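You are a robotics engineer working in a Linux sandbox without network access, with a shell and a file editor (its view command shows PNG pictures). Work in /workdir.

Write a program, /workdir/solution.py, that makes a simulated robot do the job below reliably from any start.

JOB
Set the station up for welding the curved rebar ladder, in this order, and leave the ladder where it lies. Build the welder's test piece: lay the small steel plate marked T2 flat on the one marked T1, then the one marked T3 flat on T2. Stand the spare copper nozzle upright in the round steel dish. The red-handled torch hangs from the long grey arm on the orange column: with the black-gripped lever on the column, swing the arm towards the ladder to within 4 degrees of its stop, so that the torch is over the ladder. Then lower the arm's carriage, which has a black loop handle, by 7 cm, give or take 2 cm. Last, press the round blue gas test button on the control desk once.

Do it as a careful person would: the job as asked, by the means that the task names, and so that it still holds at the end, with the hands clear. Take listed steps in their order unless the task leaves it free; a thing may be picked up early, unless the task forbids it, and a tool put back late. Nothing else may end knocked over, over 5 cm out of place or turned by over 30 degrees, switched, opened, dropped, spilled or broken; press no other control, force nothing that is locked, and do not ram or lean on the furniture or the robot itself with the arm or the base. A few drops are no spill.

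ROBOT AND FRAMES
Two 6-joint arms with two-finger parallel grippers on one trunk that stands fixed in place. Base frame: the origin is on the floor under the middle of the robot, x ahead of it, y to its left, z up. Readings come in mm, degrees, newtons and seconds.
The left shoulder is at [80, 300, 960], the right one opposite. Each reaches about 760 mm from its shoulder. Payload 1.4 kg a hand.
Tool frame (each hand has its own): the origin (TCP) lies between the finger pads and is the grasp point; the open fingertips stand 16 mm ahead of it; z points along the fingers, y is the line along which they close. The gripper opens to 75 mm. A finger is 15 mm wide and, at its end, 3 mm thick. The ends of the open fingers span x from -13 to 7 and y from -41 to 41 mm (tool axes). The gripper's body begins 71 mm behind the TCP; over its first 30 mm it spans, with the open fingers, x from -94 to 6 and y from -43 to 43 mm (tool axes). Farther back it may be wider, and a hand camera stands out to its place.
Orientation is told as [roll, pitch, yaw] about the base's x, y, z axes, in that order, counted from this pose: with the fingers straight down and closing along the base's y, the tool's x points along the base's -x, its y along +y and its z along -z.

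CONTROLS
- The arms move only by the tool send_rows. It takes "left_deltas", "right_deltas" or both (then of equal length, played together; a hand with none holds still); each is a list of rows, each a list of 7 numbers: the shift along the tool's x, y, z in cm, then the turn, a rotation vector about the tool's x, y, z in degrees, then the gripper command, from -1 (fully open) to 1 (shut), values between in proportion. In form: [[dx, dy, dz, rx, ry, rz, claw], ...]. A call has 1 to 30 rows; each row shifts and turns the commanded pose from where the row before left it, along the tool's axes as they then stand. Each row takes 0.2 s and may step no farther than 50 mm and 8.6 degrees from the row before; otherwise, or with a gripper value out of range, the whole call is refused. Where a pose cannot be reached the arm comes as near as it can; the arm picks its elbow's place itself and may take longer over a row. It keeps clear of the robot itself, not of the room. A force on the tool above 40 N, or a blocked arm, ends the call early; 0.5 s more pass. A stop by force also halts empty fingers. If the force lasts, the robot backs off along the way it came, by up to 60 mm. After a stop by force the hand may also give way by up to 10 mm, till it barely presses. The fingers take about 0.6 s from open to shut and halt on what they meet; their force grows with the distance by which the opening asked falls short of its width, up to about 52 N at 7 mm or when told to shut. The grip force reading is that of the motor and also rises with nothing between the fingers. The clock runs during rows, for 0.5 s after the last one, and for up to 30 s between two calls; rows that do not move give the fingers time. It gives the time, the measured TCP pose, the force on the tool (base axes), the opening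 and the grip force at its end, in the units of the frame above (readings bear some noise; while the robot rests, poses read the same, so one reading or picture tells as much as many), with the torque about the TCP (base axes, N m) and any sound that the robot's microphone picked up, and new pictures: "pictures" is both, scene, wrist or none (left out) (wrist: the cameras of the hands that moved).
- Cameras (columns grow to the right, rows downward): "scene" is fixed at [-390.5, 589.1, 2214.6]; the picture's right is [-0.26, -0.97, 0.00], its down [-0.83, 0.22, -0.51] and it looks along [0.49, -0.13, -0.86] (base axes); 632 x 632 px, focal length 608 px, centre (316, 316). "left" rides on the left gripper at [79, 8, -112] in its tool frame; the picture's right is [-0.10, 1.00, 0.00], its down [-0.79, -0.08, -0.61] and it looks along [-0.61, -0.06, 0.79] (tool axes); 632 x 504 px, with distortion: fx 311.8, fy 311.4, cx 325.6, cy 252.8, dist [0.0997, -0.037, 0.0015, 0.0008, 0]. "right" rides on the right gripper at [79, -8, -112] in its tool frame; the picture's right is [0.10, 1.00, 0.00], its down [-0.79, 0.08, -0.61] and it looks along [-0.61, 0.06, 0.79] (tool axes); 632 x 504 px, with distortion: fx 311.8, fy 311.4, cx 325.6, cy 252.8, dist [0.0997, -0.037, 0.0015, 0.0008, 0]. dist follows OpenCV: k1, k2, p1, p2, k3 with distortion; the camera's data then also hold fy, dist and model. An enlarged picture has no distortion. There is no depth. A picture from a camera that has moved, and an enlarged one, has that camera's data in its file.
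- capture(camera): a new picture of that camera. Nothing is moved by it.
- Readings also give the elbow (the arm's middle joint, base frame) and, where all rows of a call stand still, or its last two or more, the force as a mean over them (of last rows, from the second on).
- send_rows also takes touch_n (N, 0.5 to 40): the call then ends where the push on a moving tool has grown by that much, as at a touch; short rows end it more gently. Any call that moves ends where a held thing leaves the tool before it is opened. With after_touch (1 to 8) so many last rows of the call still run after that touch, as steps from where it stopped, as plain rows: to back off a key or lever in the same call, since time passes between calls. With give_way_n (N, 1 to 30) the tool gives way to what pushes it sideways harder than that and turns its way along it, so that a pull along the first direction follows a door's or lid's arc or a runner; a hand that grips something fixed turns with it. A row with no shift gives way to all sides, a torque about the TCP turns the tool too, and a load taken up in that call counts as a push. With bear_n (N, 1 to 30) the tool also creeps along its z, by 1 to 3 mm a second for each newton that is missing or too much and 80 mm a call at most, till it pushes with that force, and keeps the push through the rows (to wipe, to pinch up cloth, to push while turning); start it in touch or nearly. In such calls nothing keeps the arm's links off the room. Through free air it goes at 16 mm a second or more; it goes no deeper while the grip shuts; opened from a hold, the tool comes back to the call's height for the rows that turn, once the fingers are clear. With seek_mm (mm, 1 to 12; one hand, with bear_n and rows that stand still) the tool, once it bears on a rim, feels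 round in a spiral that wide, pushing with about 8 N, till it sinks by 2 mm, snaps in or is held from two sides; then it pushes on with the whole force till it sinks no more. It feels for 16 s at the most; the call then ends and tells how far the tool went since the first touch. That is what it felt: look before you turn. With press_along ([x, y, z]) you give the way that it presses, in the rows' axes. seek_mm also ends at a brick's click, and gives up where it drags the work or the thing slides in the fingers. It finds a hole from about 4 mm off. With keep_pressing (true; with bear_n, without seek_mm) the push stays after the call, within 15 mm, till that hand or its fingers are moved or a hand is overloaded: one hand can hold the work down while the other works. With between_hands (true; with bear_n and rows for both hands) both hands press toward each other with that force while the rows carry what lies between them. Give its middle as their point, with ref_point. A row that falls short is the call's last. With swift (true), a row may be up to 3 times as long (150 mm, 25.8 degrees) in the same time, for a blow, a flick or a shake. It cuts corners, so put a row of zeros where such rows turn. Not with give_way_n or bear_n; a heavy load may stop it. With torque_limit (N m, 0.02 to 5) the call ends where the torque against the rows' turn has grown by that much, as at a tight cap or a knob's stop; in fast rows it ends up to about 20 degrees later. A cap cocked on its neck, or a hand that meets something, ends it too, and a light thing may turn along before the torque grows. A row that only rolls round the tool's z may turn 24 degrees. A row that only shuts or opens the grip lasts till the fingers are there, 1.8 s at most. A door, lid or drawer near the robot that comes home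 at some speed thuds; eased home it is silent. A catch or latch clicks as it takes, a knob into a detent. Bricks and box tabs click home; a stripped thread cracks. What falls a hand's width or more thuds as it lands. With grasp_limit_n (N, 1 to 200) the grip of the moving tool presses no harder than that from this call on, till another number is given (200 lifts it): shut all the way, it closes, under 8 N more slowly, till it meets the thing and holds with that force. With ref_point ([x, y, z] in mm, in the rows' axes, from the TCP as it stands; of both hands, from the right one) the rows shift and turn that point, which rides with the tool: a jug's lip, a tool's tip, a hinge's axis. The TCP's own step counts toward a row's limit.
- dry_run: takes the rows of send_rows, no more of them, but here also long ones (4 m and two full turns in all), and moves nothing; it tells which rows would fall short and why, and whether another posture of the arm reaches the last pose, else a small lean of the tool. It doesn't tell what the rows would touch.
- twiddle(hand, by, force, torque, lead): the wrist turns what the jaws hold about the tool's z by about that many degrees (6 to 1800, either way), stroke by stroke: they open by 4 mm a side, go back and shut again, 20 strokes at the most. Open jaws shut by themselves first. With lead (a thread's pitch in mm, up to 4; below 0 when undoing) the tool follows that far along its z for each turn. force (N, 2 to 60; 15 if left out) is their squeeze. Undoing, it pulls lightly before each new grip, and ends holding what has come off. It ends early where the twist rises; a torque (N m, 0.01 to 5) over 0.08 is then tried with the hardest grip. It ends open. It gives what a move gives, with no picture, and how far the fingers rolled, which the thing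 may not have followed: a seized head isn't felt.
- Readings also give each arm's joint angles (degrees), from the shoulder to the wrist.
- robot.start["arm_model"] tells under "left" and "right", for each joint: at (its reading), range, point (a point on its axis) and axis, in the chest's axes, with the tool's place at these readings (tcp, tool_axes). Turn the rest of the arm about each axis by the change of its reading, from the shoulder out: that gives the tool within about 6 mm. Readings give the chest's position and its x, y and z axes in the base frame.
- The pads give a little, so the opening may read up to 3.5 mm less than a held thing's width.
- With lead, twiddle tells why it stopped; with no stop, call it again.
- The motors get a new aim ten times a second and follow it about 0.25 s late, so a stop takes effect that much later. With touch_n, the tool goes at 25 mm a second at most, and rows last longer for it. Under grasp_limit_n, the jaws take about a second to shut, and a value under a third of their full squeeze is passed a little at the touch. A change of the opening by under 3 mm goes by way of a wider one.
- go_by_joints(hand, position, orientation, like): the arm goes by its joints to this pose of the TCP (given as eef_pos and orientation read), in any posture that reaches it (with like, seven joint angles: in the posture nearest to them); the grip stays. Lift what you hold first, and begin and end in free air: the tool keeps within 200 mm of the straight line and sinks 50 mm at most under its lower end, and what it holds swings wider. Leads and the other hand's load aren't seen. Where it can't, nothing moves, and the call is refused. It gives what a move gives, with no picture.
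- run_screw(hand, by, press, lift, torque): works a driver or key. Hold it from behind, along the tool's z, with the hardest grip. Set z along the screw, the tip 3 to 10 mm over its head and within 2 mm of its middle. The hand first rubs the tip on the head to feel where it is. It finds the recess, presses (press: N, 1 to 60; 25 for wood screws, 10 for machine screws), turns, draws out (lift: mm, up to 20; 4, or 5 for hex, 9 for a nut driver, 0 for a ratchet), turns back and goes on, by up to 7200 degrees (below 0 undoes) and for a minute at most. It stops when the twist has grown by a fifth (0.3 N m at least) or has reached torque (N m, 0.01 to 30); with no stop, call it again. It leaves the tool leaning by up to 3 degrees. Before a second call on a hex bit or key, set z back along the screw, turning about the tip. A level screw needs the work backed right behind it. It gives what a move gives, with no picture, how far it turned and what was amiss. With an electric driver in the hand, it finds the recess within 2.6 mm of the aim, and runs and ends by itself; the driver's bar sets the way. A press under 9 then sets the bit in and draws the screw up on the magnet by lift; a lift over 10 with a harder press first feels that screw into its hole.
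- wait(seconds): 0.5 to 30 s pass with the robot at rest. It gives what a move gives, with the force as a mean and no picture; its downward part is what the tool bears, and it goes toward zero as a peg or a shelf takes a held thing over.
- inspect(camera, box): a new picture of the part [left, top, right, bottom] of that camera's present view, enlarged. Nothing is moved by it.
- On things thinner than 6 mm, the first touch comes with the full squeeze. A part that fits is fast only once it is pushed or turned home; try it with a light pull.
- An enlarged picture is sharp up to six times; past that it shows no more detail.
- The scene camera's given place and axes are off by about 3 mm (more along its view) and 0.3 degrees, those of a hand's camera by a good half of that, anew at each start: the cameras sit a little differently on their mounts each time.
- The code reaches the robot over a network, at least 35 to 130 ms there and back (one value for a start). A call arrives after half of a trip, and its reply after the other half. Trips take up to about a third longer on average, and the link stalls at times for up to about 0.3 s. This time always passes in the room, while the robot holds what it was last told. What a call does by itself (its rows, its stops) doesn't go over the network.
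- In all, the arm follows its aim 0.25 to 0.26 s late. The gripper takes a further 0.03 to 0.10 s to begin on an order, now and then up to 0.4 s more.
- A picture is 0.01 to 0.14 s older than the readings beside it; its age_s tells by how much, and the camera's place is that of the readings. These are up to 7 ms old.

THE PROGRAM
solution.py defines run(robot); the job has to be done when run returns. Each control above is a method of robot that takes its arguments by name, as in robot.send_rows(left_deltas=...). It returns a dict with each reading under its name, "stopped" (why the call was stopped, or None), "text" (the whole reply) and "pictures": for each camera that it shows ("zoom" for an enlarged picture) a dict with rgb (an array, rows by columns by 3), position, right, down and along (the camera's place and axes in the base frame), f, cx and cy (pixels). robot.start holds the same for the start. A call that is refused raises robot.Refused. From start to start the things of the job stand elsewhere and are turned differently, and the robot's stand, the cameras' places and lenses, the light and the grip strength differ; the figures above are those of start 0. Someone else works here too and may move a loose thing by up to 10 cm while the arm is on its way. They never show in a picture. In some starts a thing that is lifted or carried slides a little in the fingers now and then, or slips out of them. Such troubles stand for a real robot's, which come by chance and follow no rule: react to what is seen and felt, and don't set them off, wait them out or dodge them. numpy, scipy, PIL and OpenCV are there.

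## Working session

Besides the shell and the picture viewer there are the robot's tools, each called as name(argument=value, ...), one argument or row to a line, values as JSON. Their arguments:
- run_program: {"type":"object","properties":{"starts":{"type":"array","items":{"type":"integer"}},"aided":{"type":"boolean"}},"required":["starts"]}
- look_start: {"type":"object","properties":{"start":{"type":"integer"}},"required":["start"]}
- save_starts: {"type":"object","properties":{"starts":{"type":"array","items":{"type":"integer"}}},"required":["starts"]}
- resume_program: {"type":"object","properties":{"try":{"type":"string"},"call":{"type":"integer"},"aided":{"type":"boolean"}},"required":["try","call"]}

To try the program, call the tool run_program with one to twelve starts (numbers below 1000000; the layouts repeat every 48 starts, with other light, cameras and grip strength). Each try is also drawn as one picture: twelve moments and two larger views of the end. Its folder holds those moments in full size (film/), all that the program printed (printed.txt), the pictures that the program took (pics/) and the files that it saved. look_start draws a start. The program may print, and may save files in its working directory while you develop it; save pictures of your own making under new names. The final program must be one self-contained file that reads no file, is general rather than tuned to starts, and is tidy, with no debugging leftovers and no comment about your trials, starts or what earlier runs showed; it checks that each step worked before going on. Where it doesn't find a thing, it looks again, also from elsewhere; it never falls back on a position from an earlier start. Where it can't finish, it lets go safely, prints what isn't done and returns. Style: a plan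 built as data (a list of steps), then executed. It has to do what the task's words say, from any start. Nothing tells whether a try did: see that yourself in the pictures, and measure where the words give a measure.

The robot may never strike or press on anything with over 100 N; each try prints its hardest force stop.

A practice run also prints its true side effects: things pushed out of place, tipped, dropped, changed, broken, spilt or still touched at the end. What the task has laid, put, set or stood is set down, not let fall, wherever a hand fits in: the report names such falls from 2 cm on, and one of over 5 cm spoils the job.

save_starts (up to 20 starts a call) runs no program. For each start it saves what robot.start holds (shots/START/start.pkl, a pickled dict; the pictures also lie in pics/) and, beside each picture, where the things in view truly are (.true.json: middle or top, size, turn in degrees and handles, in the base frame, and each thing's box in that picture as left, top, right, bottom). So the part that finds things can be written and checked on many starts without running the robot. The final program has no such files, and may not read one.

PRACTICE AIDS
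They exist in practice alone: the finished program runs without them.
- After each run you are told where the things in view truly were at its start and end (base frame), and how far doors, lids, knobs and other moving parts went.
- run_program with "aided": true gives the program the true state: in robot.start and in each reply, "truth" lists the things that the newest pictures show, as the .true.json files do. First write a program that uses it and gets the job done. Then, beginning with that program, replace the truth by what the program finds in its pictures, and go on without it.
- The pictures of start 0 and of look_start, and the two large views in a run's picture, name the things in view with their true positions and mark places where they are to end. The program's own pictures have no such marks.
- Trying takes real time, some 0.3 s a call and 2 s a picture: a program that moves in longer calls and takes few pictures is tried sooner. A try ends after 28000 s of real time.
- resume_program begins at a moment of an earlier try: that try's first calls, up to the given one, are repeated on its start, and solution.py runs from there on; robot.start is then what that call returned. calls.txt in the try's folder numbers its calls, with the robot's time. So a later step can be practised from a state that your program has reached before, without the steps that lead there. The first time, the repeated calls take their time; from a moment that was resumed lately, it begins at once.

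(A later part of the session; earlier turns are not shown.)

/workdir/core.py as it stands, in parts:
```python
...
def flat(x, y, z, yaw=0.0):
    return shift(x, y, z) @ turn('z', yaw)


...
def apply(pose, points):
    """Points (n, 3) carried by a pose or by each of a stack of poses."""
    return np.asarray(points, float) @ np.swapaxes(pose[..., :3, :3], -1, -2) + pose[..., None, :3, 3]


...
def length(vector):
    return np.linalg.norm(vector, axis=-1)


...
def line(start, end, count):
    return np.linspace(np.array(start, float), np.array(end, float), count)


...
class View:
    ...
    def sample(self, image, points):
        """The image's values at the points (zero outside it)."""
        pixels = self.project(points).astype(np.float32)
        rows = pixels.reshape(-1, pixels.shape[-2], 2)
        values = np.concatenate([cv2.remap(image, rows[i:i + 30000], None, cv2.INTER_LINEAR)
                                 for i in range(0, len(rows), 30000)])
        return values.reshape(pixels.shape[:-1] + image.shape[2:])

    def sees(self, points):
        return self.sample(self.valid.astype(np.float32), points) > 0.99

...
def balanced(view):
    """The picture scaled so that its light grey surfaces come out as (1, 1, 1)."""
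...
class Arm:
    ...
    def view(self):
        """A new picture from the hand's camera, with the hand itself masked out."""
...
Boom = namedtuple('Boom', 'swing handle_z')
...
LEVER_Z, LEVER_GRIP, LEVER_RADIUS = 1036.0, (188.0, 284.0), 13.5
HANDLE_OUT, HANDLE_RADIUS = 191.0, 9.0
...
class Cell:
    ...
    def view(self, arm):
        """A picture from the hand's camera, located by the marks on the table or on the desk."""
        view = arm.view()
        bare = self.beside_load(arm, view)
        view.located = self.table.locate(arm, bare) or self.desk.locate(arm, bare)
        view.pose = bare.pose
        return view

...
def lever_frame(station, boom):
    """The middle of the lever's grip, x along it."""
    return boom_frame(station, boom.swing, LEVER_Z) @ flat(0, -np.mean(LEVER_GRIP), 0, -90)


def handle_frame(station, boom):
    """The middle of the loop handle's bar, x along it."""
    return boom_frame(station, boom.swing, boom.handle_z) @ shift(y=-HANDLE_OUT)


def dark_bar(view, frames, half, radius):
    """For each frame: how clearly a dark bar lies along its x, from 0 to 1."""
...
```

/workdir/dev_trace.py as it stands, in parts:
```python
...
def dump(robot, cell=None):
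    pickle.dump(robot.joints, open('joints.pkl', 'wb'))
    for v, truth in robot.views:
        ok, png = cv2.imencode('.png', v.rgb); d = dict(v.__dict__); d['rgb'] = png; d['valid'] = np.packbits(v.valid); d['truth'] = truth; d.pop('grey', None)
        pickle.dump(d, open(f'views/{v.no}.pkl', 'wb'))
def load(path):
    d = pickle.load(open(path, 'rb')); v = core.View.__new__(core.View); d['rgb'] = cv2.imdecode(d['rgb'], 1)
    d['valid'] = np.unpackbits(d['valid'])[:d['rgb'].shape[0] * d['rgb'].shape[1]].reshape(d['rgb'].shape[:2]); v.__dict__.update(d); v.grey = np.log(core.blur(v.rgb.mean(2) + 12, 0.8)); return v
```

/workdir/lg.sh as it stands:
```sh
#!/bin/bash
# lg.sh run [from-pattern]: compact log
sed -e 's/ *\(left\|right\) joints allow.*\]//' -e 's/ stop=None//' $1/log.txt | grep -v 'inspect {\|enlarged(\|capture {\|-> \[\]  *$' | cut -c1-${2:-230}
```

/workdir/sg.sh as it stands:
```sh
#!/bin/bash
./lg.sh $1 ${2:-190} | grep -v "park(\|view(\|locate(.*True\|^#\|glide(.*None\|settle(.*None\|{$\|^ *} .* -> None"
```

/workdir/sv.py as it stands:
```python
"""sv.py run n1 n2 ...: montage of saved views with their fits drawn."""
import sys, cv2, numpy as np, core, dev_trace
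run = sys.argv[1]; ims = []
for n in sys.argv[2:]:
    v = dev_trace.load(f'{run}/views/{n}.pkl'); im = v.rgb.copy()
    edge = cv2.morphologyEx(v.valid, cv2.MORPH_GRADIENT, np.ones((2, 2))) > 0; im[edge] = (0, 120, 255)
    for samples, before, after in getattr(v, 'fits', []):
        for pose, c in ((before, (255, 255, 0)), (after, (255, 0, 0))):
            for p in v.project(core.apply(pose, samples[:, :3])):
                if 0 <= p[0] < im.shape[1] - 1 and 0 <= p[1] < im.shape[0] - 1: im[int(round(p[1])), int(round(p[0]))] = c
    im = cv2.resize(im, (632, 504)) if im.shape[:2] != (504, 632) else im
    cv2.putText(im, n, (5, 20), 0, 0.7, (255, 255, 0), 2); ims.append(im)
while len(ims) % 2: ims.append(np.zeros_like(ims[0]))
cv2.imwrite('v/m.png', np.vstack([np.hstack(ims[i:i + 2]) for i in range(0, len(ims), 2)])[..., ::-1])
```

```bash
cd /workdir && for s in 19 25; do ./sg.sh runs/031_start$s 150 | grep -v "fit view\|best_goal\|} find\|} carry" | head -48; echo; done
```

```text
 take_note( [T1 T2 T3 nozzle dish] [view5 [35.9,-860.3,900.0] 150] [view6 [198.2,-697.2,900.0] 150] [view7 [360.4,-534.1,900.0] 150] [view8 [522.6,-37
} survey -> [T3 dish T1 T2 nozzle]  [6s]
 plan_move( T2 arr(180, 4, 4) arr(180,) ) -> Move(1 right open=66.0 lean=20 at=[-2.0, 0.0, 2.0] spot=None)  [5s]
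  take_note( [T1] [view18 [376.6,-582.3,900.0] 150] ) -> [T1] T1<376.5 -582.7 900.0 y93 t0.0> 
  take_note( [T2] [view20 [458.5,-532.9,900.0] 150] ) -> [T2] T2<458.7 -532.9 900.0 y109 t0.0> 
 plan_move( T2 arr(180, 4, 4) arr(180,) ) -> Move(2 right open=66.0 lean=20 at=[-2.0, 0.0, 2.0] spot=None)  [5s]
  home_in( right view23 T2 ) -> True  
  check_hold( view32 ) -> None Load(T2 [5.0,0.0,19.1,-0.0,-160.0,-0.0]) 
   check_hold( view34 ) -> None Load(T2 [5.0,0.0,19.1,-0.0,-160.0,-0.0]) 
  home_in( right view34 T1 ) -> True  
   glide(right <376.5 -581.2 939.6 y93 t160.0> pace=8) RAISED Trouble('the right arm was stopped: stopped in row 1 (right hand): the held thing left t
  set_down( <376.6 -583.0 910.0 y-87 t0.0> ) RAISED Trouble('the right arm was stopped: stopped in row 1 (right hand): the held thing left the tool; t
 deliver( T1 ) RAISED Trouble('the right arm was stopped: stopped in row 1 (right hand): the held thing left the tool; the commanded pose is now the m
put_on( T2 T1 ) RAISED Trouble('the right arm was stopped: stopped in row 1 (right hand): the held thing left the tool; the commanded pose is now the 
  take_note( [T2] [view41 [379.7,-579.7,910.0] 150] ) -> [T2] T2<391.5 -579.8 910.0 y92 t0.0> 
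 plan_move( T2 arr(180, 4, 4) arr(180,) ) -> Move(2 right open=66.0 lean=20 at=[-2.0, 0.0, 2.0] spot=None)  [4s]
  take_note( [T2] [view43 [391.5,-579.8,910.0] 150] ) -> [T2] T2<391.6 -579.9 910.0 y92 t0.0> 
 plan_move( T2 arr(180, 4, 4) arr(180,) ) -> Move(2 right open=66.0 lean=20 at=[-2.0, 0.0, 2.0] spot=None)  [4s]
  home_in( right view46 T2 ) -> True  
  check_hold( view54 ) -> None Load(T2 [5.1,0.0,18.5,-0.0,-160.1,-0.0]) 
   check_hold( view56 ) -> None Load(T2 [5.1,0.0,18.5,-0.0,-160.1,-0.0]) 
  home_in( right view56 T1 ) -> True  
  } set_down -> True  
  take_note( [T2] [view64 [376.5,-582.9,910.0] 150] ) -> [T2] T2<376.4 -585.6 910.0 y93 t0.0> 
 plan_move( T3 arr(180, 4, 4) arr(180,) ) -> Move(2 right open=66.0 lean=20 at=[-2.0, 0.0, 2.0] spot=None)  [4s]
  take_note( [T2] [view66 [376.4,-585.6,910.0] 150] ) -> [T2] T2<376.5 -585.6 910.0 y93 t0.0> 
  take_note( [T3] [view68 [283.8,-648.3,900.0] 150] ) -> [T3] T3<283.3 -648.3 900.0 y-2 t0.0> 
 plan_move( T3 arr(180, 4, 4) arr(180,) ) -> Move(2 right open=66.0 lean=20 at=[-2.0, 0.0, 2.0] spot=None)  [4s]
  home_in( right view73 T3 ) -> False  
 pick( T3 Move(2 right open=66.0 lean=20 at=[-2.0, 0.0, 2.0] spot=None) ) RAISED Trouble('T3 is no longer where it was')
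put_on( T3 T2 ) RAISED Trouble('T3 is no longer where it was')
  take_note( [T3] [view81 [283.3,-648.3,900.0] 150] ) -> [T3] T3<270.6 -552.7 900.0 y-2 t0.0> 
 plan_move( T3 arr(180, 4, 4) arr(180,) ) -> Move(1 right open=66.0 lean=20 at=[-2.0, 0.0, 2.0] spot=None)  [4s]
  take_note( [T2] [view83 [376.5,-585.6,910.0] 150] ) -> [T2] T2<376.4 -585.7 910.0 y93 t0.0> 
  take_note( [T3] [view85 [270.6,-552.7,900.0] 150] ) -> [T3] T3<270.6 -552.3 900.0 y178 t0.0> 
 plan_move( T3 arr(180, 4, 4) arr(180,) ) -> Move(1 right open=66.0 lean=20 at=[-2.0, 0.0, 2.0] spot=None)  [4s]
  home_in( right view88 T3 ) -> True  
  check_hold( view95 ) -> None Load(T3 [4.1,0.0,17.5,-0.0,-160.1,-0.0]) 
   check_hold( view97 ) -> None Load(T3 [4.1,0.0,17.5,-0.0,-160.1,-0.0]) 
  home_in( right view97 T2 ) -> True  
  } set_down -> True  
  take_note( [T3] [view105 [377.1,-585.4,920.0] 150] ) -> [T3] T3<377.4 -586.3 920.0 y94 t0.0> 
 plan_move( nozzle arr(612, 4, 4) arr(612,) ) -> Move(3 right open=60 lean=40 at=[2.0, 0.0, 27.0] spot=None)  [4s]
  take_note( [dish] [view109 [110.1,-827.4,900.0] 150] ) -> [dish] dish<108.3 -826.5 900.0 y0 t0.0> 
  take_note( [nozzle] [view111 [12.5,-894.2,900.0] 150] ) -> [nozzle] nozzle<13.8 -891.7 900.0 y0 t0.0> 
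 plan_move( nozzle arr(612, 4, 4) arr(612,) ) -> Move(3 right open=60 lean=40 at=[2.0, 0.0, 27.0] spot=None)  [4s]
  home_in( right view117 nozzle ) -> True  
  check_hold( view126 ) -> None Load(nozzle [25.8,0.0,35.6,-0.0,-140.1,-0.0]) 

 take_note( [T1 T2 T3 nozzle dish] [view6 [35.5,-788.1,900.0] 150] [view7 [198.9,-626.2,900.0] 150] [view8 [362.2,-464.3,900.0] 150] [view9 [525.6,-30
} survey -> [T2 nozzle dish T1 T3]  [6s]
 plan_move( T2 arr(180, 4, 4) arr(180,) ) -> Move(7 right open=75.0 lean=28 at=[-0.0, -1.0, 2.0] spot=None)  [5s]
  take_note( [T1] [view19 [471.2,-383.3,900.0] 150] ) -> [T1] T1<471.5 -382.9 900.0 y88 t0.0> 
  take_note( [T2] [view21 [589.8,-314.6,900.0] 150] ) -> [T2] T2<590.0 -314.2 900.0 y95 t0.0> 
 plan_move( T2 arr(180, 4, 4) arr(180,) ) -> Move(7 right open=75.0 lean=28 at=[-0.0, -1.0, 2.0] spot=None)  [5s]
  home_in( right view24 T2 ) -> True  
  check_hold( view43 ) -> None Load(T2 [6.1,0.0,17.5,111.7,-111.7,-27.8]) 
   check_hold( view45 ) -> None Load(T2 [6.1,0.0,17.5,111.7,-111.7,-27.8]) 
  home_in( right view45 T1 ) -> True  
  } set_down -> True  
  take_note( [T2] [view54 [472.5,-383.1,910.0] 150] ) -> [T2] T2<471.5 -383.6 910.0 y88 t0.0> 
 plan_move( T3 arr(180, 4, 4) arr(180,) ) -> Move(5 right open=66.0 lean=20 at=[-2.0, 0.0, 2.0] spot=None)  [5s]
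  take_note( [T2] [view56 [471.5,-383.6,910.0] 150] ) -> [T2] T2<471.4 -383.8 910.0 y88 t0.0> 
  take_note( [T3] [view58 [387.5,-441.4,900.0] 150] ) -> [T3] T3<387.7 -441.1 900.0 y5 t0.0> 
 plan_move( T3 arr(180, 4, 4) arr(180,) ) -> Move(5 right open=66.0 lean=20 at=[-2.0, 0.0, 2.0] spot=None)  [4s]
  home_in( right view62 T3 ) -> False  
 pick( T3 Move(5 right open=66.0 lean=20 at=[-2.0, 0.0, 2.0] spot=None) ) RAISED Trouble('T3 is no longer where it was')
put_on( T3 T2 ) RAISED Trouble('T3 is no longer where it was')
  take_note( [T3] [view68 [387.7,-441.1,900.0] 150] ) -> [T3] T3<337.0 -522.5 900.0 y13 t0.0> 
 plan_move( T3 arr(180, 4, 4) arr(180,) ) -> Move(6 right open=66.0 lean=20 at=[-2.0, 0.0, 2.0] spot=None)  [4s]
  take_note( [T2] [view70 [471.4,-383.8,910.0] 150] ) -> [T2] T2<471.4 -384.1 910.0 y88 t0.0> 
  take_note( [T3] [view72 [337.0,-522.5,900.0] 150] ) -> [T3] T3<337.5 -522.7 900.0 y13 t0.0> 
 plan_move( T3 arr(180, 4, 4) arr(180,) ) -> Move(6 right open=66.0 lean=20 at=[-2.0, 0.0, 2.0] spot=None)  [4s]
  home_in( right view76 T3 ) -> True  
  check_hold( view83 ) -> None Load(T3 [5.6,0.0,18.8,-0.0,-159.9,-0.0]) 
   check_hold( view85 ) -> None Load(T3 [5.6,0.0,18.8,-0.0,-159.9,-0.0]) 
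  home_in( right view85 T2 ) -> True  
  } set_down -> True  
  take_note( [T3] [view96 [472.5,-384.6,920.0] 150] ) -> [T3] T3<471.9 -386.1 920.0 y88 t0.0> 
 plan_move( nozzle arr(612, 4, 4) arr(612,) ) -> Move(0 right open=60 lean=30 at=[-0.0, 0.0, 27.0] spot=None)  [5s]
  take_note( [dish] [view100 [231.5,-571.6,900.0] 150] ) -> [dish] dish<228.8 -572.3 900.0 y0 t0.0> 
  take_note( [nozzle] [view102 [51.0,-730.9,900.0] 150] ) -> [nozzle] nozzle<50.6 -731.1 900.0 y0 t0.0> 
 plan_move( nozzle arr(612, 4, 4) arr(612,) ) -> Move(0 right open=60 lean=30 at=[-0.0, 0.0, 27.0] spot=None)  [5s]
  home_in( right view106 nozzle ) -> True  
  check_hold( view113 ) -> None Load(nozzle [20.2,0.0,39.3,-0.0,-149.9,-0.0]) 
   check_hold( view115 ) -> None Load(nozzle [20.2,0.0,39.3,-0.0,-149.9,-0.0]) 
  home_in( right view115 dish ) -> True  
  } set_down -> True  
  take_note( [nozzle] [view124 [229.9,-572.4,914.0] 150] ) -> [nozzle] nozzle<230.9 -576.2 914.0 y0 t0.0> 
  locate( left view128 ) -> False  
  locate( left view131 ) -> False  
  read_swing(<874.7 268.8 0.0 y-45 t0.0> view133 ) -> None  
  read_swing(<874.7 268.8 0.0 y-45 t0.0> view135 ) -> None  
  read_swing(<874.7 268.8 0.0 y-45 t0.0> view137 ) -> 24.26  
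   locate( left view140 ) -> False  
   locate( left view140 ) -> False  
  read_handle(<874.7 268.8 0.0 y-45 t0.0> view140 24.26 ) -> None  
```

```bash
cd /workdir && grep -n -B14 -A5 "settle(.*4 ) -> None \[-9" runs/031_start24/log.txt | sed 's/ *[a-z]* joints allow[^|]*//' | cut -c1-200; python3 sv.py runs/031_start25 133 135 137 140; grep -h "read_swing\|read_handle" runs/03*/log.txt runs/029*/log.txt | awk '{print $1, $NF}' | sed 's/(.* / /' | awk '{printf "%s%s ", ($1=="read_swing"?"S":"H"), $2}'
```

```text
84-#39 t=66.8 left rows=1 pos=[671.5, 129.3, 920.5] F=[-5.2, 0.5, -1.1] w=66.2 g=0.1 stop=None
85-#40 t=67.9 left rows=1 pos=[671.7, 129.3, 917.2] F=[11.1, -2.1, 0.8] w=66.2 g=0.1 stop=None
86-  settle(left 1.50 ) -> None [-0.1,0.2,0.4,0.1,-0.0,0.0] calls=5 
87-#41 t=69.6 left rows=2 pos=[670.6, 129.3, 916.4] F=[-5.4, 2.0, -0.8] w=44.2 g=52.9 stop=None
88-#42 t=71.2 left rows=5 pos=[659.4, 131.3, 928.5] F=[-4.5, 0.9, -2.6] w=44.2 g=53.1 stop=None
89-  glide(left <669.3 117.2 927.9 y172 t136.0> <665.2 117.7 948.2 y172 t136.0> pace=8) -> None off[-7.7,1.6,-19.2] 
90-#43 t=72.2 left rows=2 pos=[663.3, 132.0, 935.6] F=[-5.9, 1.6, -3.7] w=44.2 g=53.2 stop=None
91-#44 t=73.0 left rows=1 pos=[666.9, 129.6, 954.3] F=[-3.4, 2.3, -2.3] w=44.2 g=53.0 stop=None
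92-#45 t=73.8 left rows=1 pos=[667.7, 129.9, 940.6] F=[11.0, -4.1, -1.2] w=44.2 g=52.8 stop=None
93-#46 t=74.6 left rows=1 pos=[666.2, 129.3, 953.1] F=[-7.0, 1.5, -2.8] w=44.2 g=53.0 stop=None
94-#47 t=75.4 left rows=1 pos=[666.4, 129.4, 939.4] F=[5.7, -1.8, -1.6] w=44.2 g=53.1 stop=None
95-#48 t=76.2 left rows=1 pos=[668.3, 129.0, 954.4] F=[3.4, 0.4, -2.5] w=44.2 g=52.9 stop=None
96-#49 t=77.0 left rows=1 pos=[667.2, 129.8, 942.6] F=[9.1, -3.1, -1.2] w=44.2 g=52.9 stop=None
97-#50 t=77.7 left rows=1 pos=[667.9, 128.8, 960.3] F=[-3.2, 0.9, -1.6] w=44.2 g=52.8 stop=None
98:  settle(left 4 ) -> None [-9.0,-0.9,-8.7,0.2,-1.3,-0.1] calls=8 
99-#51 capture {'camera': 'left'}
100-  view(left ) -> view51  
101-    fit view51 <665.6 116.8 960.7 y172 t134.7> -> Fit(<665.7 116.9 962.5 y172 t133.4> sup=1.00 shown=0.50) moved [-1.3,0.1,-1.2,0.0,-1.3,-0.0]
102-  check_hold( view51 ) -> None Load(T2 [9.5,0.0,15.4,-0.0,-136.0,-0.0]) 
103- } pick -> None  
SNone SNone S23.34 HNone H1247.68 S-2.23 HNone H1247.54 S-2.14 H1185.62 S23.07 HNone H1254.31 S-1.07 H1256.89 S-1.27 H1188.87 S23.40 HNone H1253.68 S-0.69 H1249.80 S-0.81 H1182.66 S24.24 H1256.58 S-1.06 H1258.21 S-1.19 HNone H1224.96 S-1.21 H1193.31 S25.00 HNone H1253.44 S-1.48 H1253.24 S-1.56 H1184.92 S23.87 HNone H1254.30 S0.14 H1254.42 S0.20 H1253.79 SNone S0.11 H1192.91 SNone S25.22 HNone H1255.22 S-1.23 H1255.66 SNone S-1.26 H1188.23 SNone S26.81 H1251.88 S0.23 H1254.23 SNone S1.01 H1188.13 S25.87 H1257.86 S1.21 H1257.49 S1.00 H1188.51 SNone SNone S24.99 HNone H1257.60 SNone S0.19 H1250.02 S-0.57 H1182.27 SNone SNone S24.26 HNone H1254.02 S-1.02 H1251.32 S-1.31 H1181.80 S22.83 HNone H1253.28 S-0.38 H1251.73 S-0.51 H1184.24 S24.08 HNone H1253.62 S-1.58 HNone H1253.53 S-1.59 H1188.19 S26.28 H1254.32 SNone S0.03 H1258.90 S-0.60 H1189.14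 S23.53 HNone H1259.94 S-0.38 H1259.44 S-0.43 H1190.45 S25.77 H1251.05 S-0.66 H1255.67 S-0.68 H1187.56 SNone S24.54 HNone H1257.39 SNone S0.07 H1257.15 S-0.63 H1186.40 S24.76 H1256.41 S-0.96 H1253.53 S-0.96 H1189.50 
```

View /workdir/v/m.png

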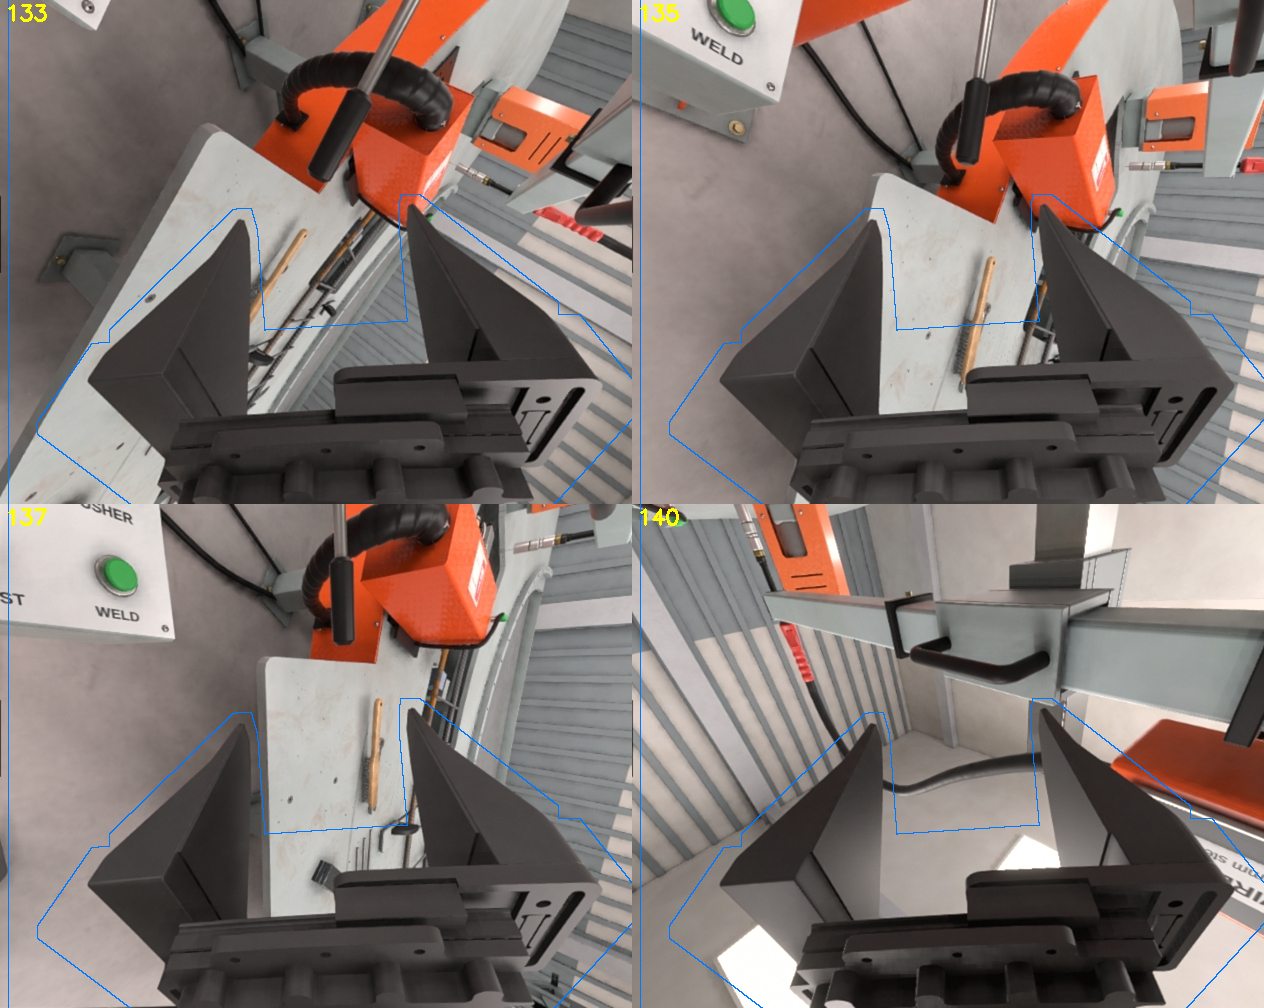

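```bash
cd /workdir && cat > t40.py <<'E'
import re,sys,glob,numpy as np,dev_trace,pickle
from core import *
def cases():
    for run in sorted(glob.glob('runs/02[3-9]*')+glob.glob('runs/0[3-9]*')):
        try: t=open(run+'/log.txt').read()
        except: continue
        for m in re.finditer(r'(read_swing|read_handle)\(<(\S+) (\S+) \S+ y(\S+) t\S+ view(\d+) (\S*) ?\) -> (\S+)',t):
            yield run,m[1],m,dev_trace.load(f'{run}/views/{m[5]}.pkl')
def station_of(run,m,t={}):
    if run not in t:
        mm=re.findall(r'enlarged\( \[(\S+),(\S+),900.0\]',open(run+'/log.txt').read())
        P=np.array(mm,float); yaw=np.degrees(np.arctan2(*(P[4]-P[0])[::-1]))-90
        t[run]=flat(float(m[2]),float(m[3]),0,yaw)
    return t[run]
if __name__=='__main__':
  for run,kind,m,v in cases():
    st=station_of(run,m)
    if kind=='read_swing':
        vals=np.arange(-6,38,0.25); sc=dark_bar(v,lever_frame(st,Boom(vals,0)),36,LEVER_RADIUS)
    else:
        vals=np.arange(1138,1288); sc=dark_bar(v,handle_frame(st,Boom(float(m[6]),vals)),50,HANDLE_RADIUS)
    pk=[i for i in np.argsort(-sc) if sc[i]==sc[max(i-8,0):i+9].max()][:2]
    print(run[5:],kind[5:],m[5],m[7],'loc' if v.located else '-',' '.join(f'{vals[i]:.1f}:{sc[i]:.2f}' for i in pk))
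E
python3 t40.py > o1.txt; grep None o1.txt; echo; grep -v None o1.txt | awk '{split($6,a,":"); split($7,b,":"); printf "%s:%s/%s ", substr($2,1,1), a[2], b[2]}'
```

```text
023_start1 handle 262 None - 1244.0:0.66 1198.0:0.24
023_start1 swing 292 None loc -0.8:0.87 23.8:0.40
023_start11 swing 163 None loc 26.2:0.67 17.8:0.58
023_start11 handle 168 None - 1253.0:0.68 1203.0:0.26
023_start11 handle 199 None - 1256.0:0.72 1207.0:0.19
023_start12 handle 789 None - 1253.0:0.75 1192.0:0.16
023_start8 handle 155 None - 1251.0:0.59 1230.0:0.26
023_start8 swing 187 None loc -1.0:0.78 21.8:0.28
027_start28 swing 162 None loc 33.8:0.51 25.0:0.45
027_start28 handle 166 None - 1255.0:0.76 1235.0:0.14
027_start28 swing 194 None loc -1.0:0.89 24.8:0.58
029_start13 handle 126 None - 1253.0:0.61 1205.0:0.34
029_start13 handle 158 None - 1255.0:0.71 1208.0:0.19
029_start14 swing 182 None loc -1.0:0.76 25.5:0.33
029_start2 handle 119 None - 1259.0:0.74 1195.0:0.20
029_start4 swing 134 None loc 25.5:0.48 35.0:0.45
029_start4 handle 138 None - 1256.0:0.65 1205.0:0.25
029_start4 swing 168 None loc -1.0:0.85 24.5:0.45
030_start15 swing 104 None loc 16.8:0.56 23.2:0.56
030_start15 swing 106 None loc 17.2:0.59 24.0:0.59
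030_start15 handle 110 None - 1248.0:0.63 1226.0:0.18
030_start15 handle 144 None - 1250.0:0.72 1204.0:0.27
030_start16 handle 115 None - 1258.0:0.68 1208.0:0.27
030_start17 handle 150 None - 1249.0:0.76 1188.0:0.21
030_start19 handle 453 None - 1230.0:0.73 1190.0:0.16
030_start20 handle 143 None - 1244.0:0.63 1205.0:0.18
030_start21 handle 141 None - 1252.0:0.75 1189.0:0.17
030_start21 swing 228 None loc -0.8:0.86 28.0:0.50
031_start19 swing 147 None loc 23.5:0.65 18.0:0.49
031_start19 handle 152 None - 1255.0:0.64 1204.0:0.35
031_start19 swing 208 None loc -1.2:0.71 15.5:0.23
031_start22 swing 134 None loc 27.5:0.54 36.8:0.44
031_start22 swing 193 None loc -0.2:0.84 25.5:0.47
031_start24 swing 137 None loc 25.5:0.50 34.8:0.48
031_start24 swing 139 None loc 25.0:0.57 32.8:0.20
031_start24 handle 144 None - 1251.0:0.67 1204.0:0.34
031_start24 swing 174 None loc -0.8:0.84 24.0:0.46
031_start25 swing 133 None loc 21.8:0.94 4.0:0.45
031_start25 swing 135 None loc 23.2:0.48 18.2:0.43
031_start25 handle 140 None - 1254.0:0.68 1204.0:0.18
031_start26 handle 123 None - 1251.0:0.74 1190.0:0.21

s:0.61/0.40 h:0.87/0.39 s:0.95/0.51 h:0.77/0.26 s:0.82/0.39 h:0.90/0.24 s:0.87/0.15 h:0.59/0.27 s:0.78/0.29 h:0.81/0.26 s:0.77/0.29 h:0.89/0.27 s:0.61/0.46 h:0.79/0.18 s:0.79/0.26 h:0.93/0.30 s:0.79/0.26 h:0.92/0.14 s:0.79/0.44 h:0.93/0.41 s:0.89/0.51 h:0.86/0.28 s:0.91/0.54 h:0.90/0.25 s:0.89/0.46 h:0.64/0.26 s:0.79/0.26 h:0.80/0.27 s:0.78/0.25 h:0.88/0.16 s:0.89/0.43 h:0.90/0.37 s:0.96/0.52 h:0.82/0.26 s:0.77/0.28 h:0.89/0.25 s:0.89/0.38 h:0.64/0.28 s:0.78/0.27 h:0.79/0.26 s:0.77/0.26 h:0.88/0.18 s:0.89/0.43 h:0.62/0.27 s:0.84/0.32 h:0.77/0.25 s:0.77/0.31 h:0.89/0.00 s:0.71/0.21 h:0.91/0.26 s:0.93/0.53 h:0.84/0.42 s:0.88/0.51 h:0.88/0.22 s:0.66/0.47 h:0.79/0.14 s:0.77/0.24 h:0.92/0.33 s:0.81/0.23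 h:0.91/0.15 s:0.63/0.38 h:0.59/0.25 s:0.92/0.50 h:0.80/0.25 s:0.77/0.33 h:0.89/0.17 s:0.59/0.44 h:0.88/0.38 s:0.88/0.54 h:0.87/0.37 s:0.90/0.52 h:0.88/0.38 s:0.88/0.45 h:0.59/0.25 s:0.84/0.30 h:0.79/0.25 s:0.78/0.26 h:0.86/0.00 s:0.60/0.60 h:0.92/0.22 s:0.97/0.46 h:0.75/0.32 s:0.85/0.45 h:0.85/0.21 s:0.66/0.44 h:0.64/0.25 s:0.73/0.22 h:0.64/0.19 s:0.74/0.22 h:0.89/0.15 s:0.92/0.50 h:0.79/0.14 s:0.70/0.26 h:0.90/0.35 s:0.68/0.20 h:0.91/0.14 s:0.95/0.46 h:0.88/0.18 s:0.70/0.27 h:0.75/0.13 s:0.71/0.27 h:0.91/0.09 s:0.62/0.42 h:0.93/0.39 s:0.89/0.53 h:0.87/0.41 s:0.91/0.53 h:0.88/0.23 s:0.65/0.50 h:0.65/0.26 s:0.75/0.24 h:0.74/0.19 s:0.69/0.24 h:0.91/0.35 s:0.71/0.21 h:0.92/0.12 s:0.54/0.43 h:0.85/0.38 s:0.82/0.37 h:0.78/0.33 s:0.84/0.37 h:0.86/0.11 s:0.61/0.37 h:0.95/0.38 s:0.90/0.53 h:0.84/0.29 s:0.86/0.52 h:0.83/0.29 s:0.98/0.30 h:0.87/0.38 s:0.65/0.44 h:0.79/0.15 s:0.75/0.21 h:0.74/0.19 s:0.72/0.28 h:0.93/0.16 s:0.62/0.21 h:0.62/0.26 s:0.87/0.50 h:0.78/0.34 s:0.97/0.48 h:0.87/0.26 s:0.81/0.22 h:0.68/0.26 s:0.68/0.29 h:0.72/0.16 s:0.79/0.25 h:0.91/0.08 s:0.68/0.18 h:0.92/0.39 s:0.97/0.46 h:0.78/0.33 s:0.85/0.45 h:0.88/0.18 s:0.80/0.79 h:0.87/0.18 s:0.68/0.26 h:0.70/0.11 s:0.73/0.25 h:0.91/0.08 s:0.65/0.47 h:0.91/0.39 s:0.86/0.59 h:0.86/0.31 s:0.89/0.56 h:0.88/0.31 
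```

```bash
cd /workdir && cat > t41.py <<'E'
from t40 import *
import cv2
rows=[]
C=[(run,kind,m,v,station_of(run,m)) for run,kind,m,v in cases()]
pickle.dump([(r,k,m.groups(),v,s) for r,k,m,v,s in C],open('/tmp/bars.pkl','wb'))
ims=[]
for run,kind,m,v,st in C:
    if kind=='read_swing':
        vals=np.arange(-6,38,0.25); sc=dark_bar(v,lever_frame(st,Boom(vals,0)),36,LEVER_RADIUS)
        if m[7]!='None' and not np.sort([sc[i] for i in range(len(sc)) if sc[i]==sc[max(i-8,0):i+9].max()])[-2]>0.58: continue
    else:
        if m[7]!='None' or run[5:8]!='031': continue
        vals=np.arange(1138,1288); sc=dark_bar(v,handle_frame(st,Boom(float(m[6]),vals)),50,HANDLE_RADIUS)
    im=np.full((200,300,3),255,np.uint8)
    cv2.polylines(im,[np.int32(np.c_[np.linspace(0,299,len(sc)),150-sc*140])],False,(0,0,0),1); cv2.line(im,(0,150),(300,150),(200,0,0)); cv2.line(im,(0,80),(300,80),(0,150,0))
    cv2.putText(im,f'{run[5:]} {m[5]} {m[7]}',(2,195),0,0.45,(0,0,200),1); ims.append(im)
while len(ims)%5: ims.append(np.zeros_like(ims[0]))
cv2.imwrite('v/m.png',np.vstack([np.hstack(ims[i:i+5]) for i in range(0,len(ims),5)]))
E
python3 t41.py
```

```text
(no output)
```

View /workdir/v/m.png

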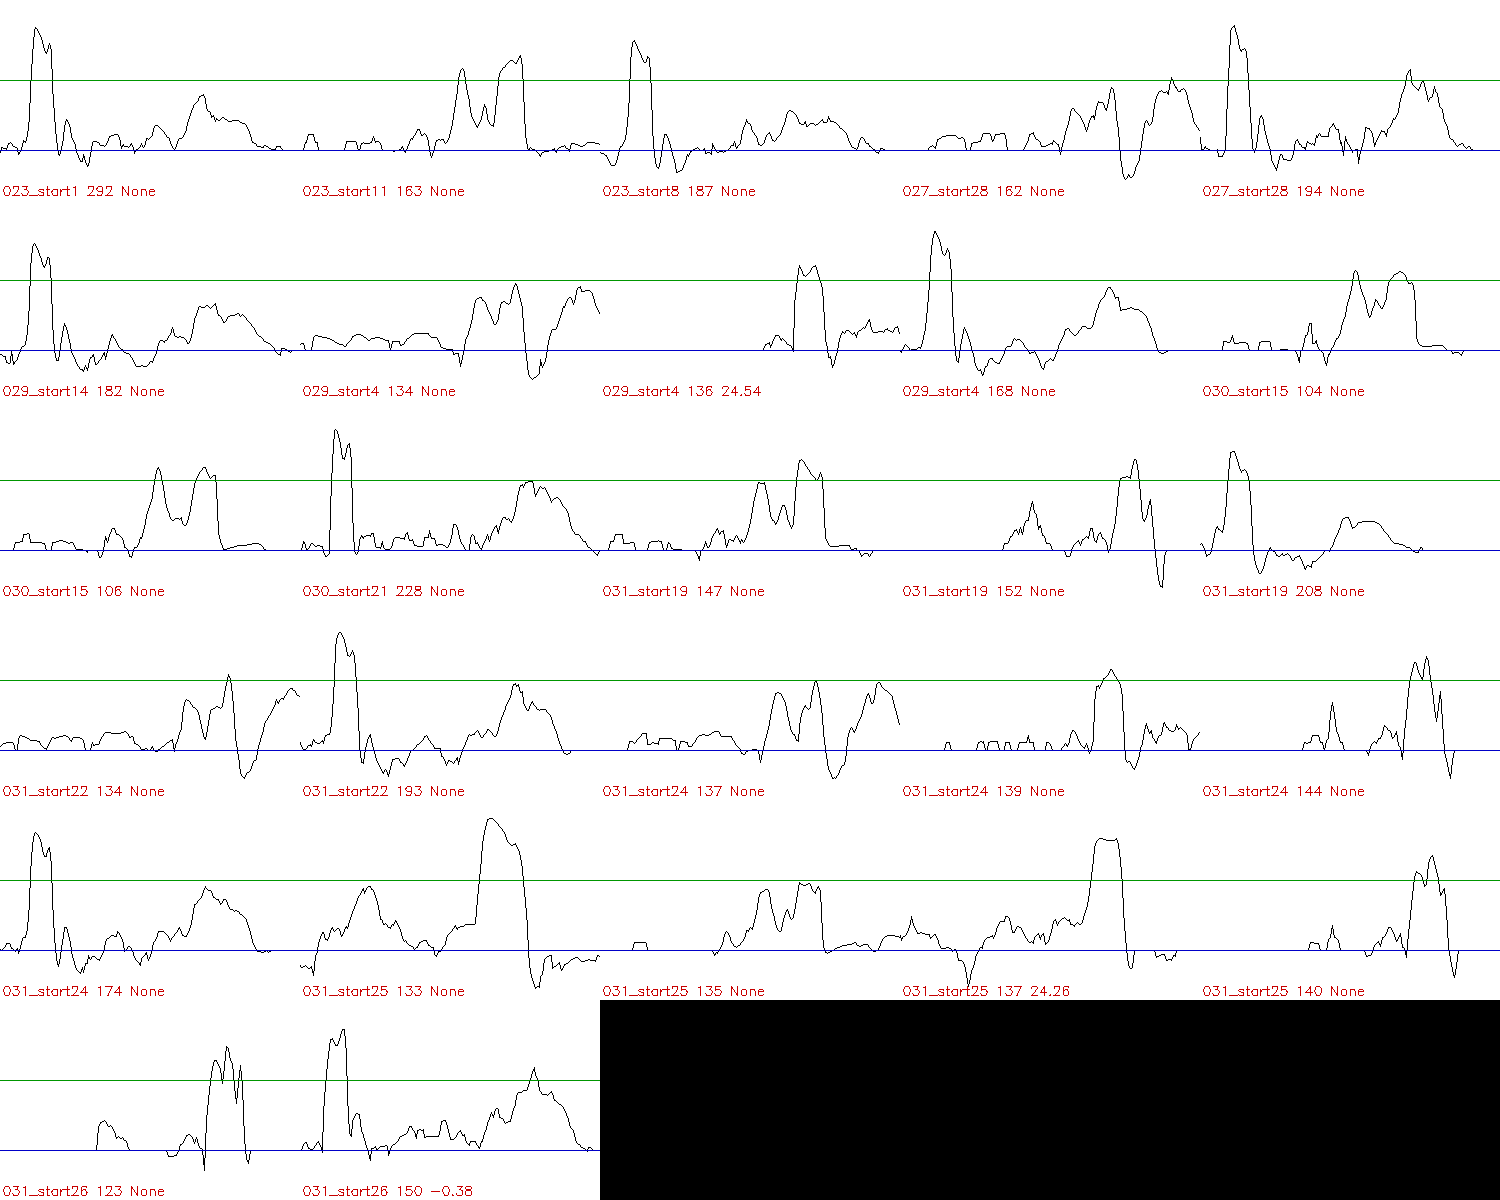

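```bash
cd /workdir && cat > t42.py <<'E'
import pickle,numpy as np
from core import *
C=pickle.load(open('/tmp/bars.pkl','rb'))
def parts(view, frames, half, radius):
    axis = apply(frames, line((-half, 0, 0), (half, 0, 0), 9))
    aside = np.cross(frames[:, None, :3, 0], axis - view.eye)
    aside /= length(aside)[..., None]
    image = np.log(balanced(view).max(2) + 0.1)
    return [view.sample(image, axis + aside * radius * part) for part in (-1.45, -0.6, 0.6, 1.45)], view.sees(axis)
D=[]
for run,kind,g,v,st in C:
    if kind=='read_swing':
        vals=np.arange(-6,38,0.25); P=parts(v,lever_frame(st,Boom(vals,0)),36,LEVER_RADIUS)
    else:
        vals=np.arange(1138,1288); P=parts(v,handle_frame(st,Boom(float(g[5]),vals)),50,HANDLE_RADIUS)
    D.append((run,kind,g,vals,P))
def score(P,power,scale):
    (l,il,ir,r),seen=P
    contrast=sum(np.tanh(s/scale) for s in (l-il,r-ir))/2
    dark=seen*(il+ir<2*np.log(0.6))
    return (contrast*dark).mean(-1)*dark.mean(-1)**power
def peak(vals,sc,sigma,low,share):
    sc=ndimage.gaussian_filter1d(sc,sigma); best=sc.argmax(); p,n=ndimage.label(sc>share*sc[best])
    if sc[best]<low or n>1: return None
    return np.average(vals,weights=p*(sc-share*sc[best]))
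for power in (0,2):
  for scale in (0.5,0.25):
    for sigma in (2,4):
      for low,share in ((0.45,0.8),(0.4,0.7)):
        out={'read_swing':[],'read_handle':[]}
        for run,kind,g,vals,P in D:
            x=peak(vals,score(P,power,scale),sigma,low,share)
            tr=np.array([0,25] if kind=='read_swing' else [1257,1189,1228])
            out[kind].append(np.nan if x is None else (x-tr)[abs(x-tr).argmin()])
        print(power,scale,sigma,low,share,*[f'| none {np.isnan(o).sum()}/{len(o)} mean {np.nanmean(o):.1f} sd {np.nanstd(o):.1f} range {np.nanmin(o):.1f} {np.nanmax(o):.1f}' for o in map(np.array,out.values())])
E
python3 t42.py
```

```text
0 0.5 2 0.45 0.8 | none 9/103 mean -0.4 sd 0.8 range -2.3 1.7 | none 0/104 mean -3.6 sd 3.5 range -15.2 3.9
0 0.5 2 0.4 0.7 | none 13/103 mean -0.4 sd 0.7 range -2.0 1.7 | none 0/104 mean -3.7 sd 3.5 range -15.4 3.8
0 0.5 4 0.45 0.8 | none 13/103 mean -0.4 sd 0.7 range -2.0 1.6 | none 0/104 mean -4.2 sd 3.4 range -16.7 3.4
0 0.5 4 0.4 0.7 | none 13/103 mean -0.4 sd 0.7 range -2.0 1.6 | none 0/104 mean -4.3 sd 3.4 range -16.9 3.3
0 0.25 2 0.45 0.8 | none 17/103 mean -0.4 sd 1.5 range -6.9 9.1 | none 0/104 mean -3.3 sd 3.6 range -15.2 4.3
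0 0.25 2 0.4 0.7 | none 22/103 mean -0.2 sd 1.3 range -2.1 9.0 | none 0/104 mean -3.5 sd 3.6 range -15.3 4.1
0 0.25 4 0.45 0.8 | none 16/103 mean -0.2 sd 1.2 range -2.1 9.1 | none 0/104 mean -4.1 sd 3.5 range -16.7 3.5
0 0.25 4 0.4 0.7 | none 26/103 mean -0.2 sd 1.3 range -2.0 9.0 | none 0/104 mean -4.3 sd 3.5 range -16.8 3.4
2 0.5 2 0.45 0.8 | none 7/103 mean -0.4 sd 0.8 range -2.3 1.7 | none 1/104 mean -3.4 sd 3.4 range -14.9 4.1
2 0.5 2 0.4 0.7 | none 12/103 mean -0.4 sd 0.7 range -2.0 1.7 | none 0/104 mean -3.7 sd 3.5 range -14.9 3.9
2 0.5 4 0.45 0.8 | none 13/103 mean -0.4 sd 0.7 range -2.0 1.6 | none 2/104 mean -4.1 sd 3.4 range -16.5 3.5
2 0.5 4 0.4 0.7 | none 11/103 mean -0.4 sd 0.7 range -1.9 1.6 | none 1/104 mean -4.2 sd 3.4 range -16.7 3.4
2 0.25 2 0.45 0.8 | none 18/103 mean -0.4 sd 0.8 range -2.4 1.7 | none 1/104 mean -3.2 sd 3.5 range -14.8 4.5
2 0.25 2 0.4 0.7 | none 21/103 mean -0.3 sd 0.7 range -2.1 1.6 | none 0/104 mean -3.5 sd 3.5 range -14.9 4.3
2 0.25 4 0.45 0.8 | none 17/103 mean -0.3 sd 0.7 range -2.0 1.6 | none 2/104 mean -4.0 sd 3.4 range -16.4 3.6
2 0.25 4 0.4 0.7 | none 19/103 mean -0.4 sd 0.8 range -3.1 1.6 | none 0/104 mean -4.2 sd 3.4 range -16.7 3.5
```

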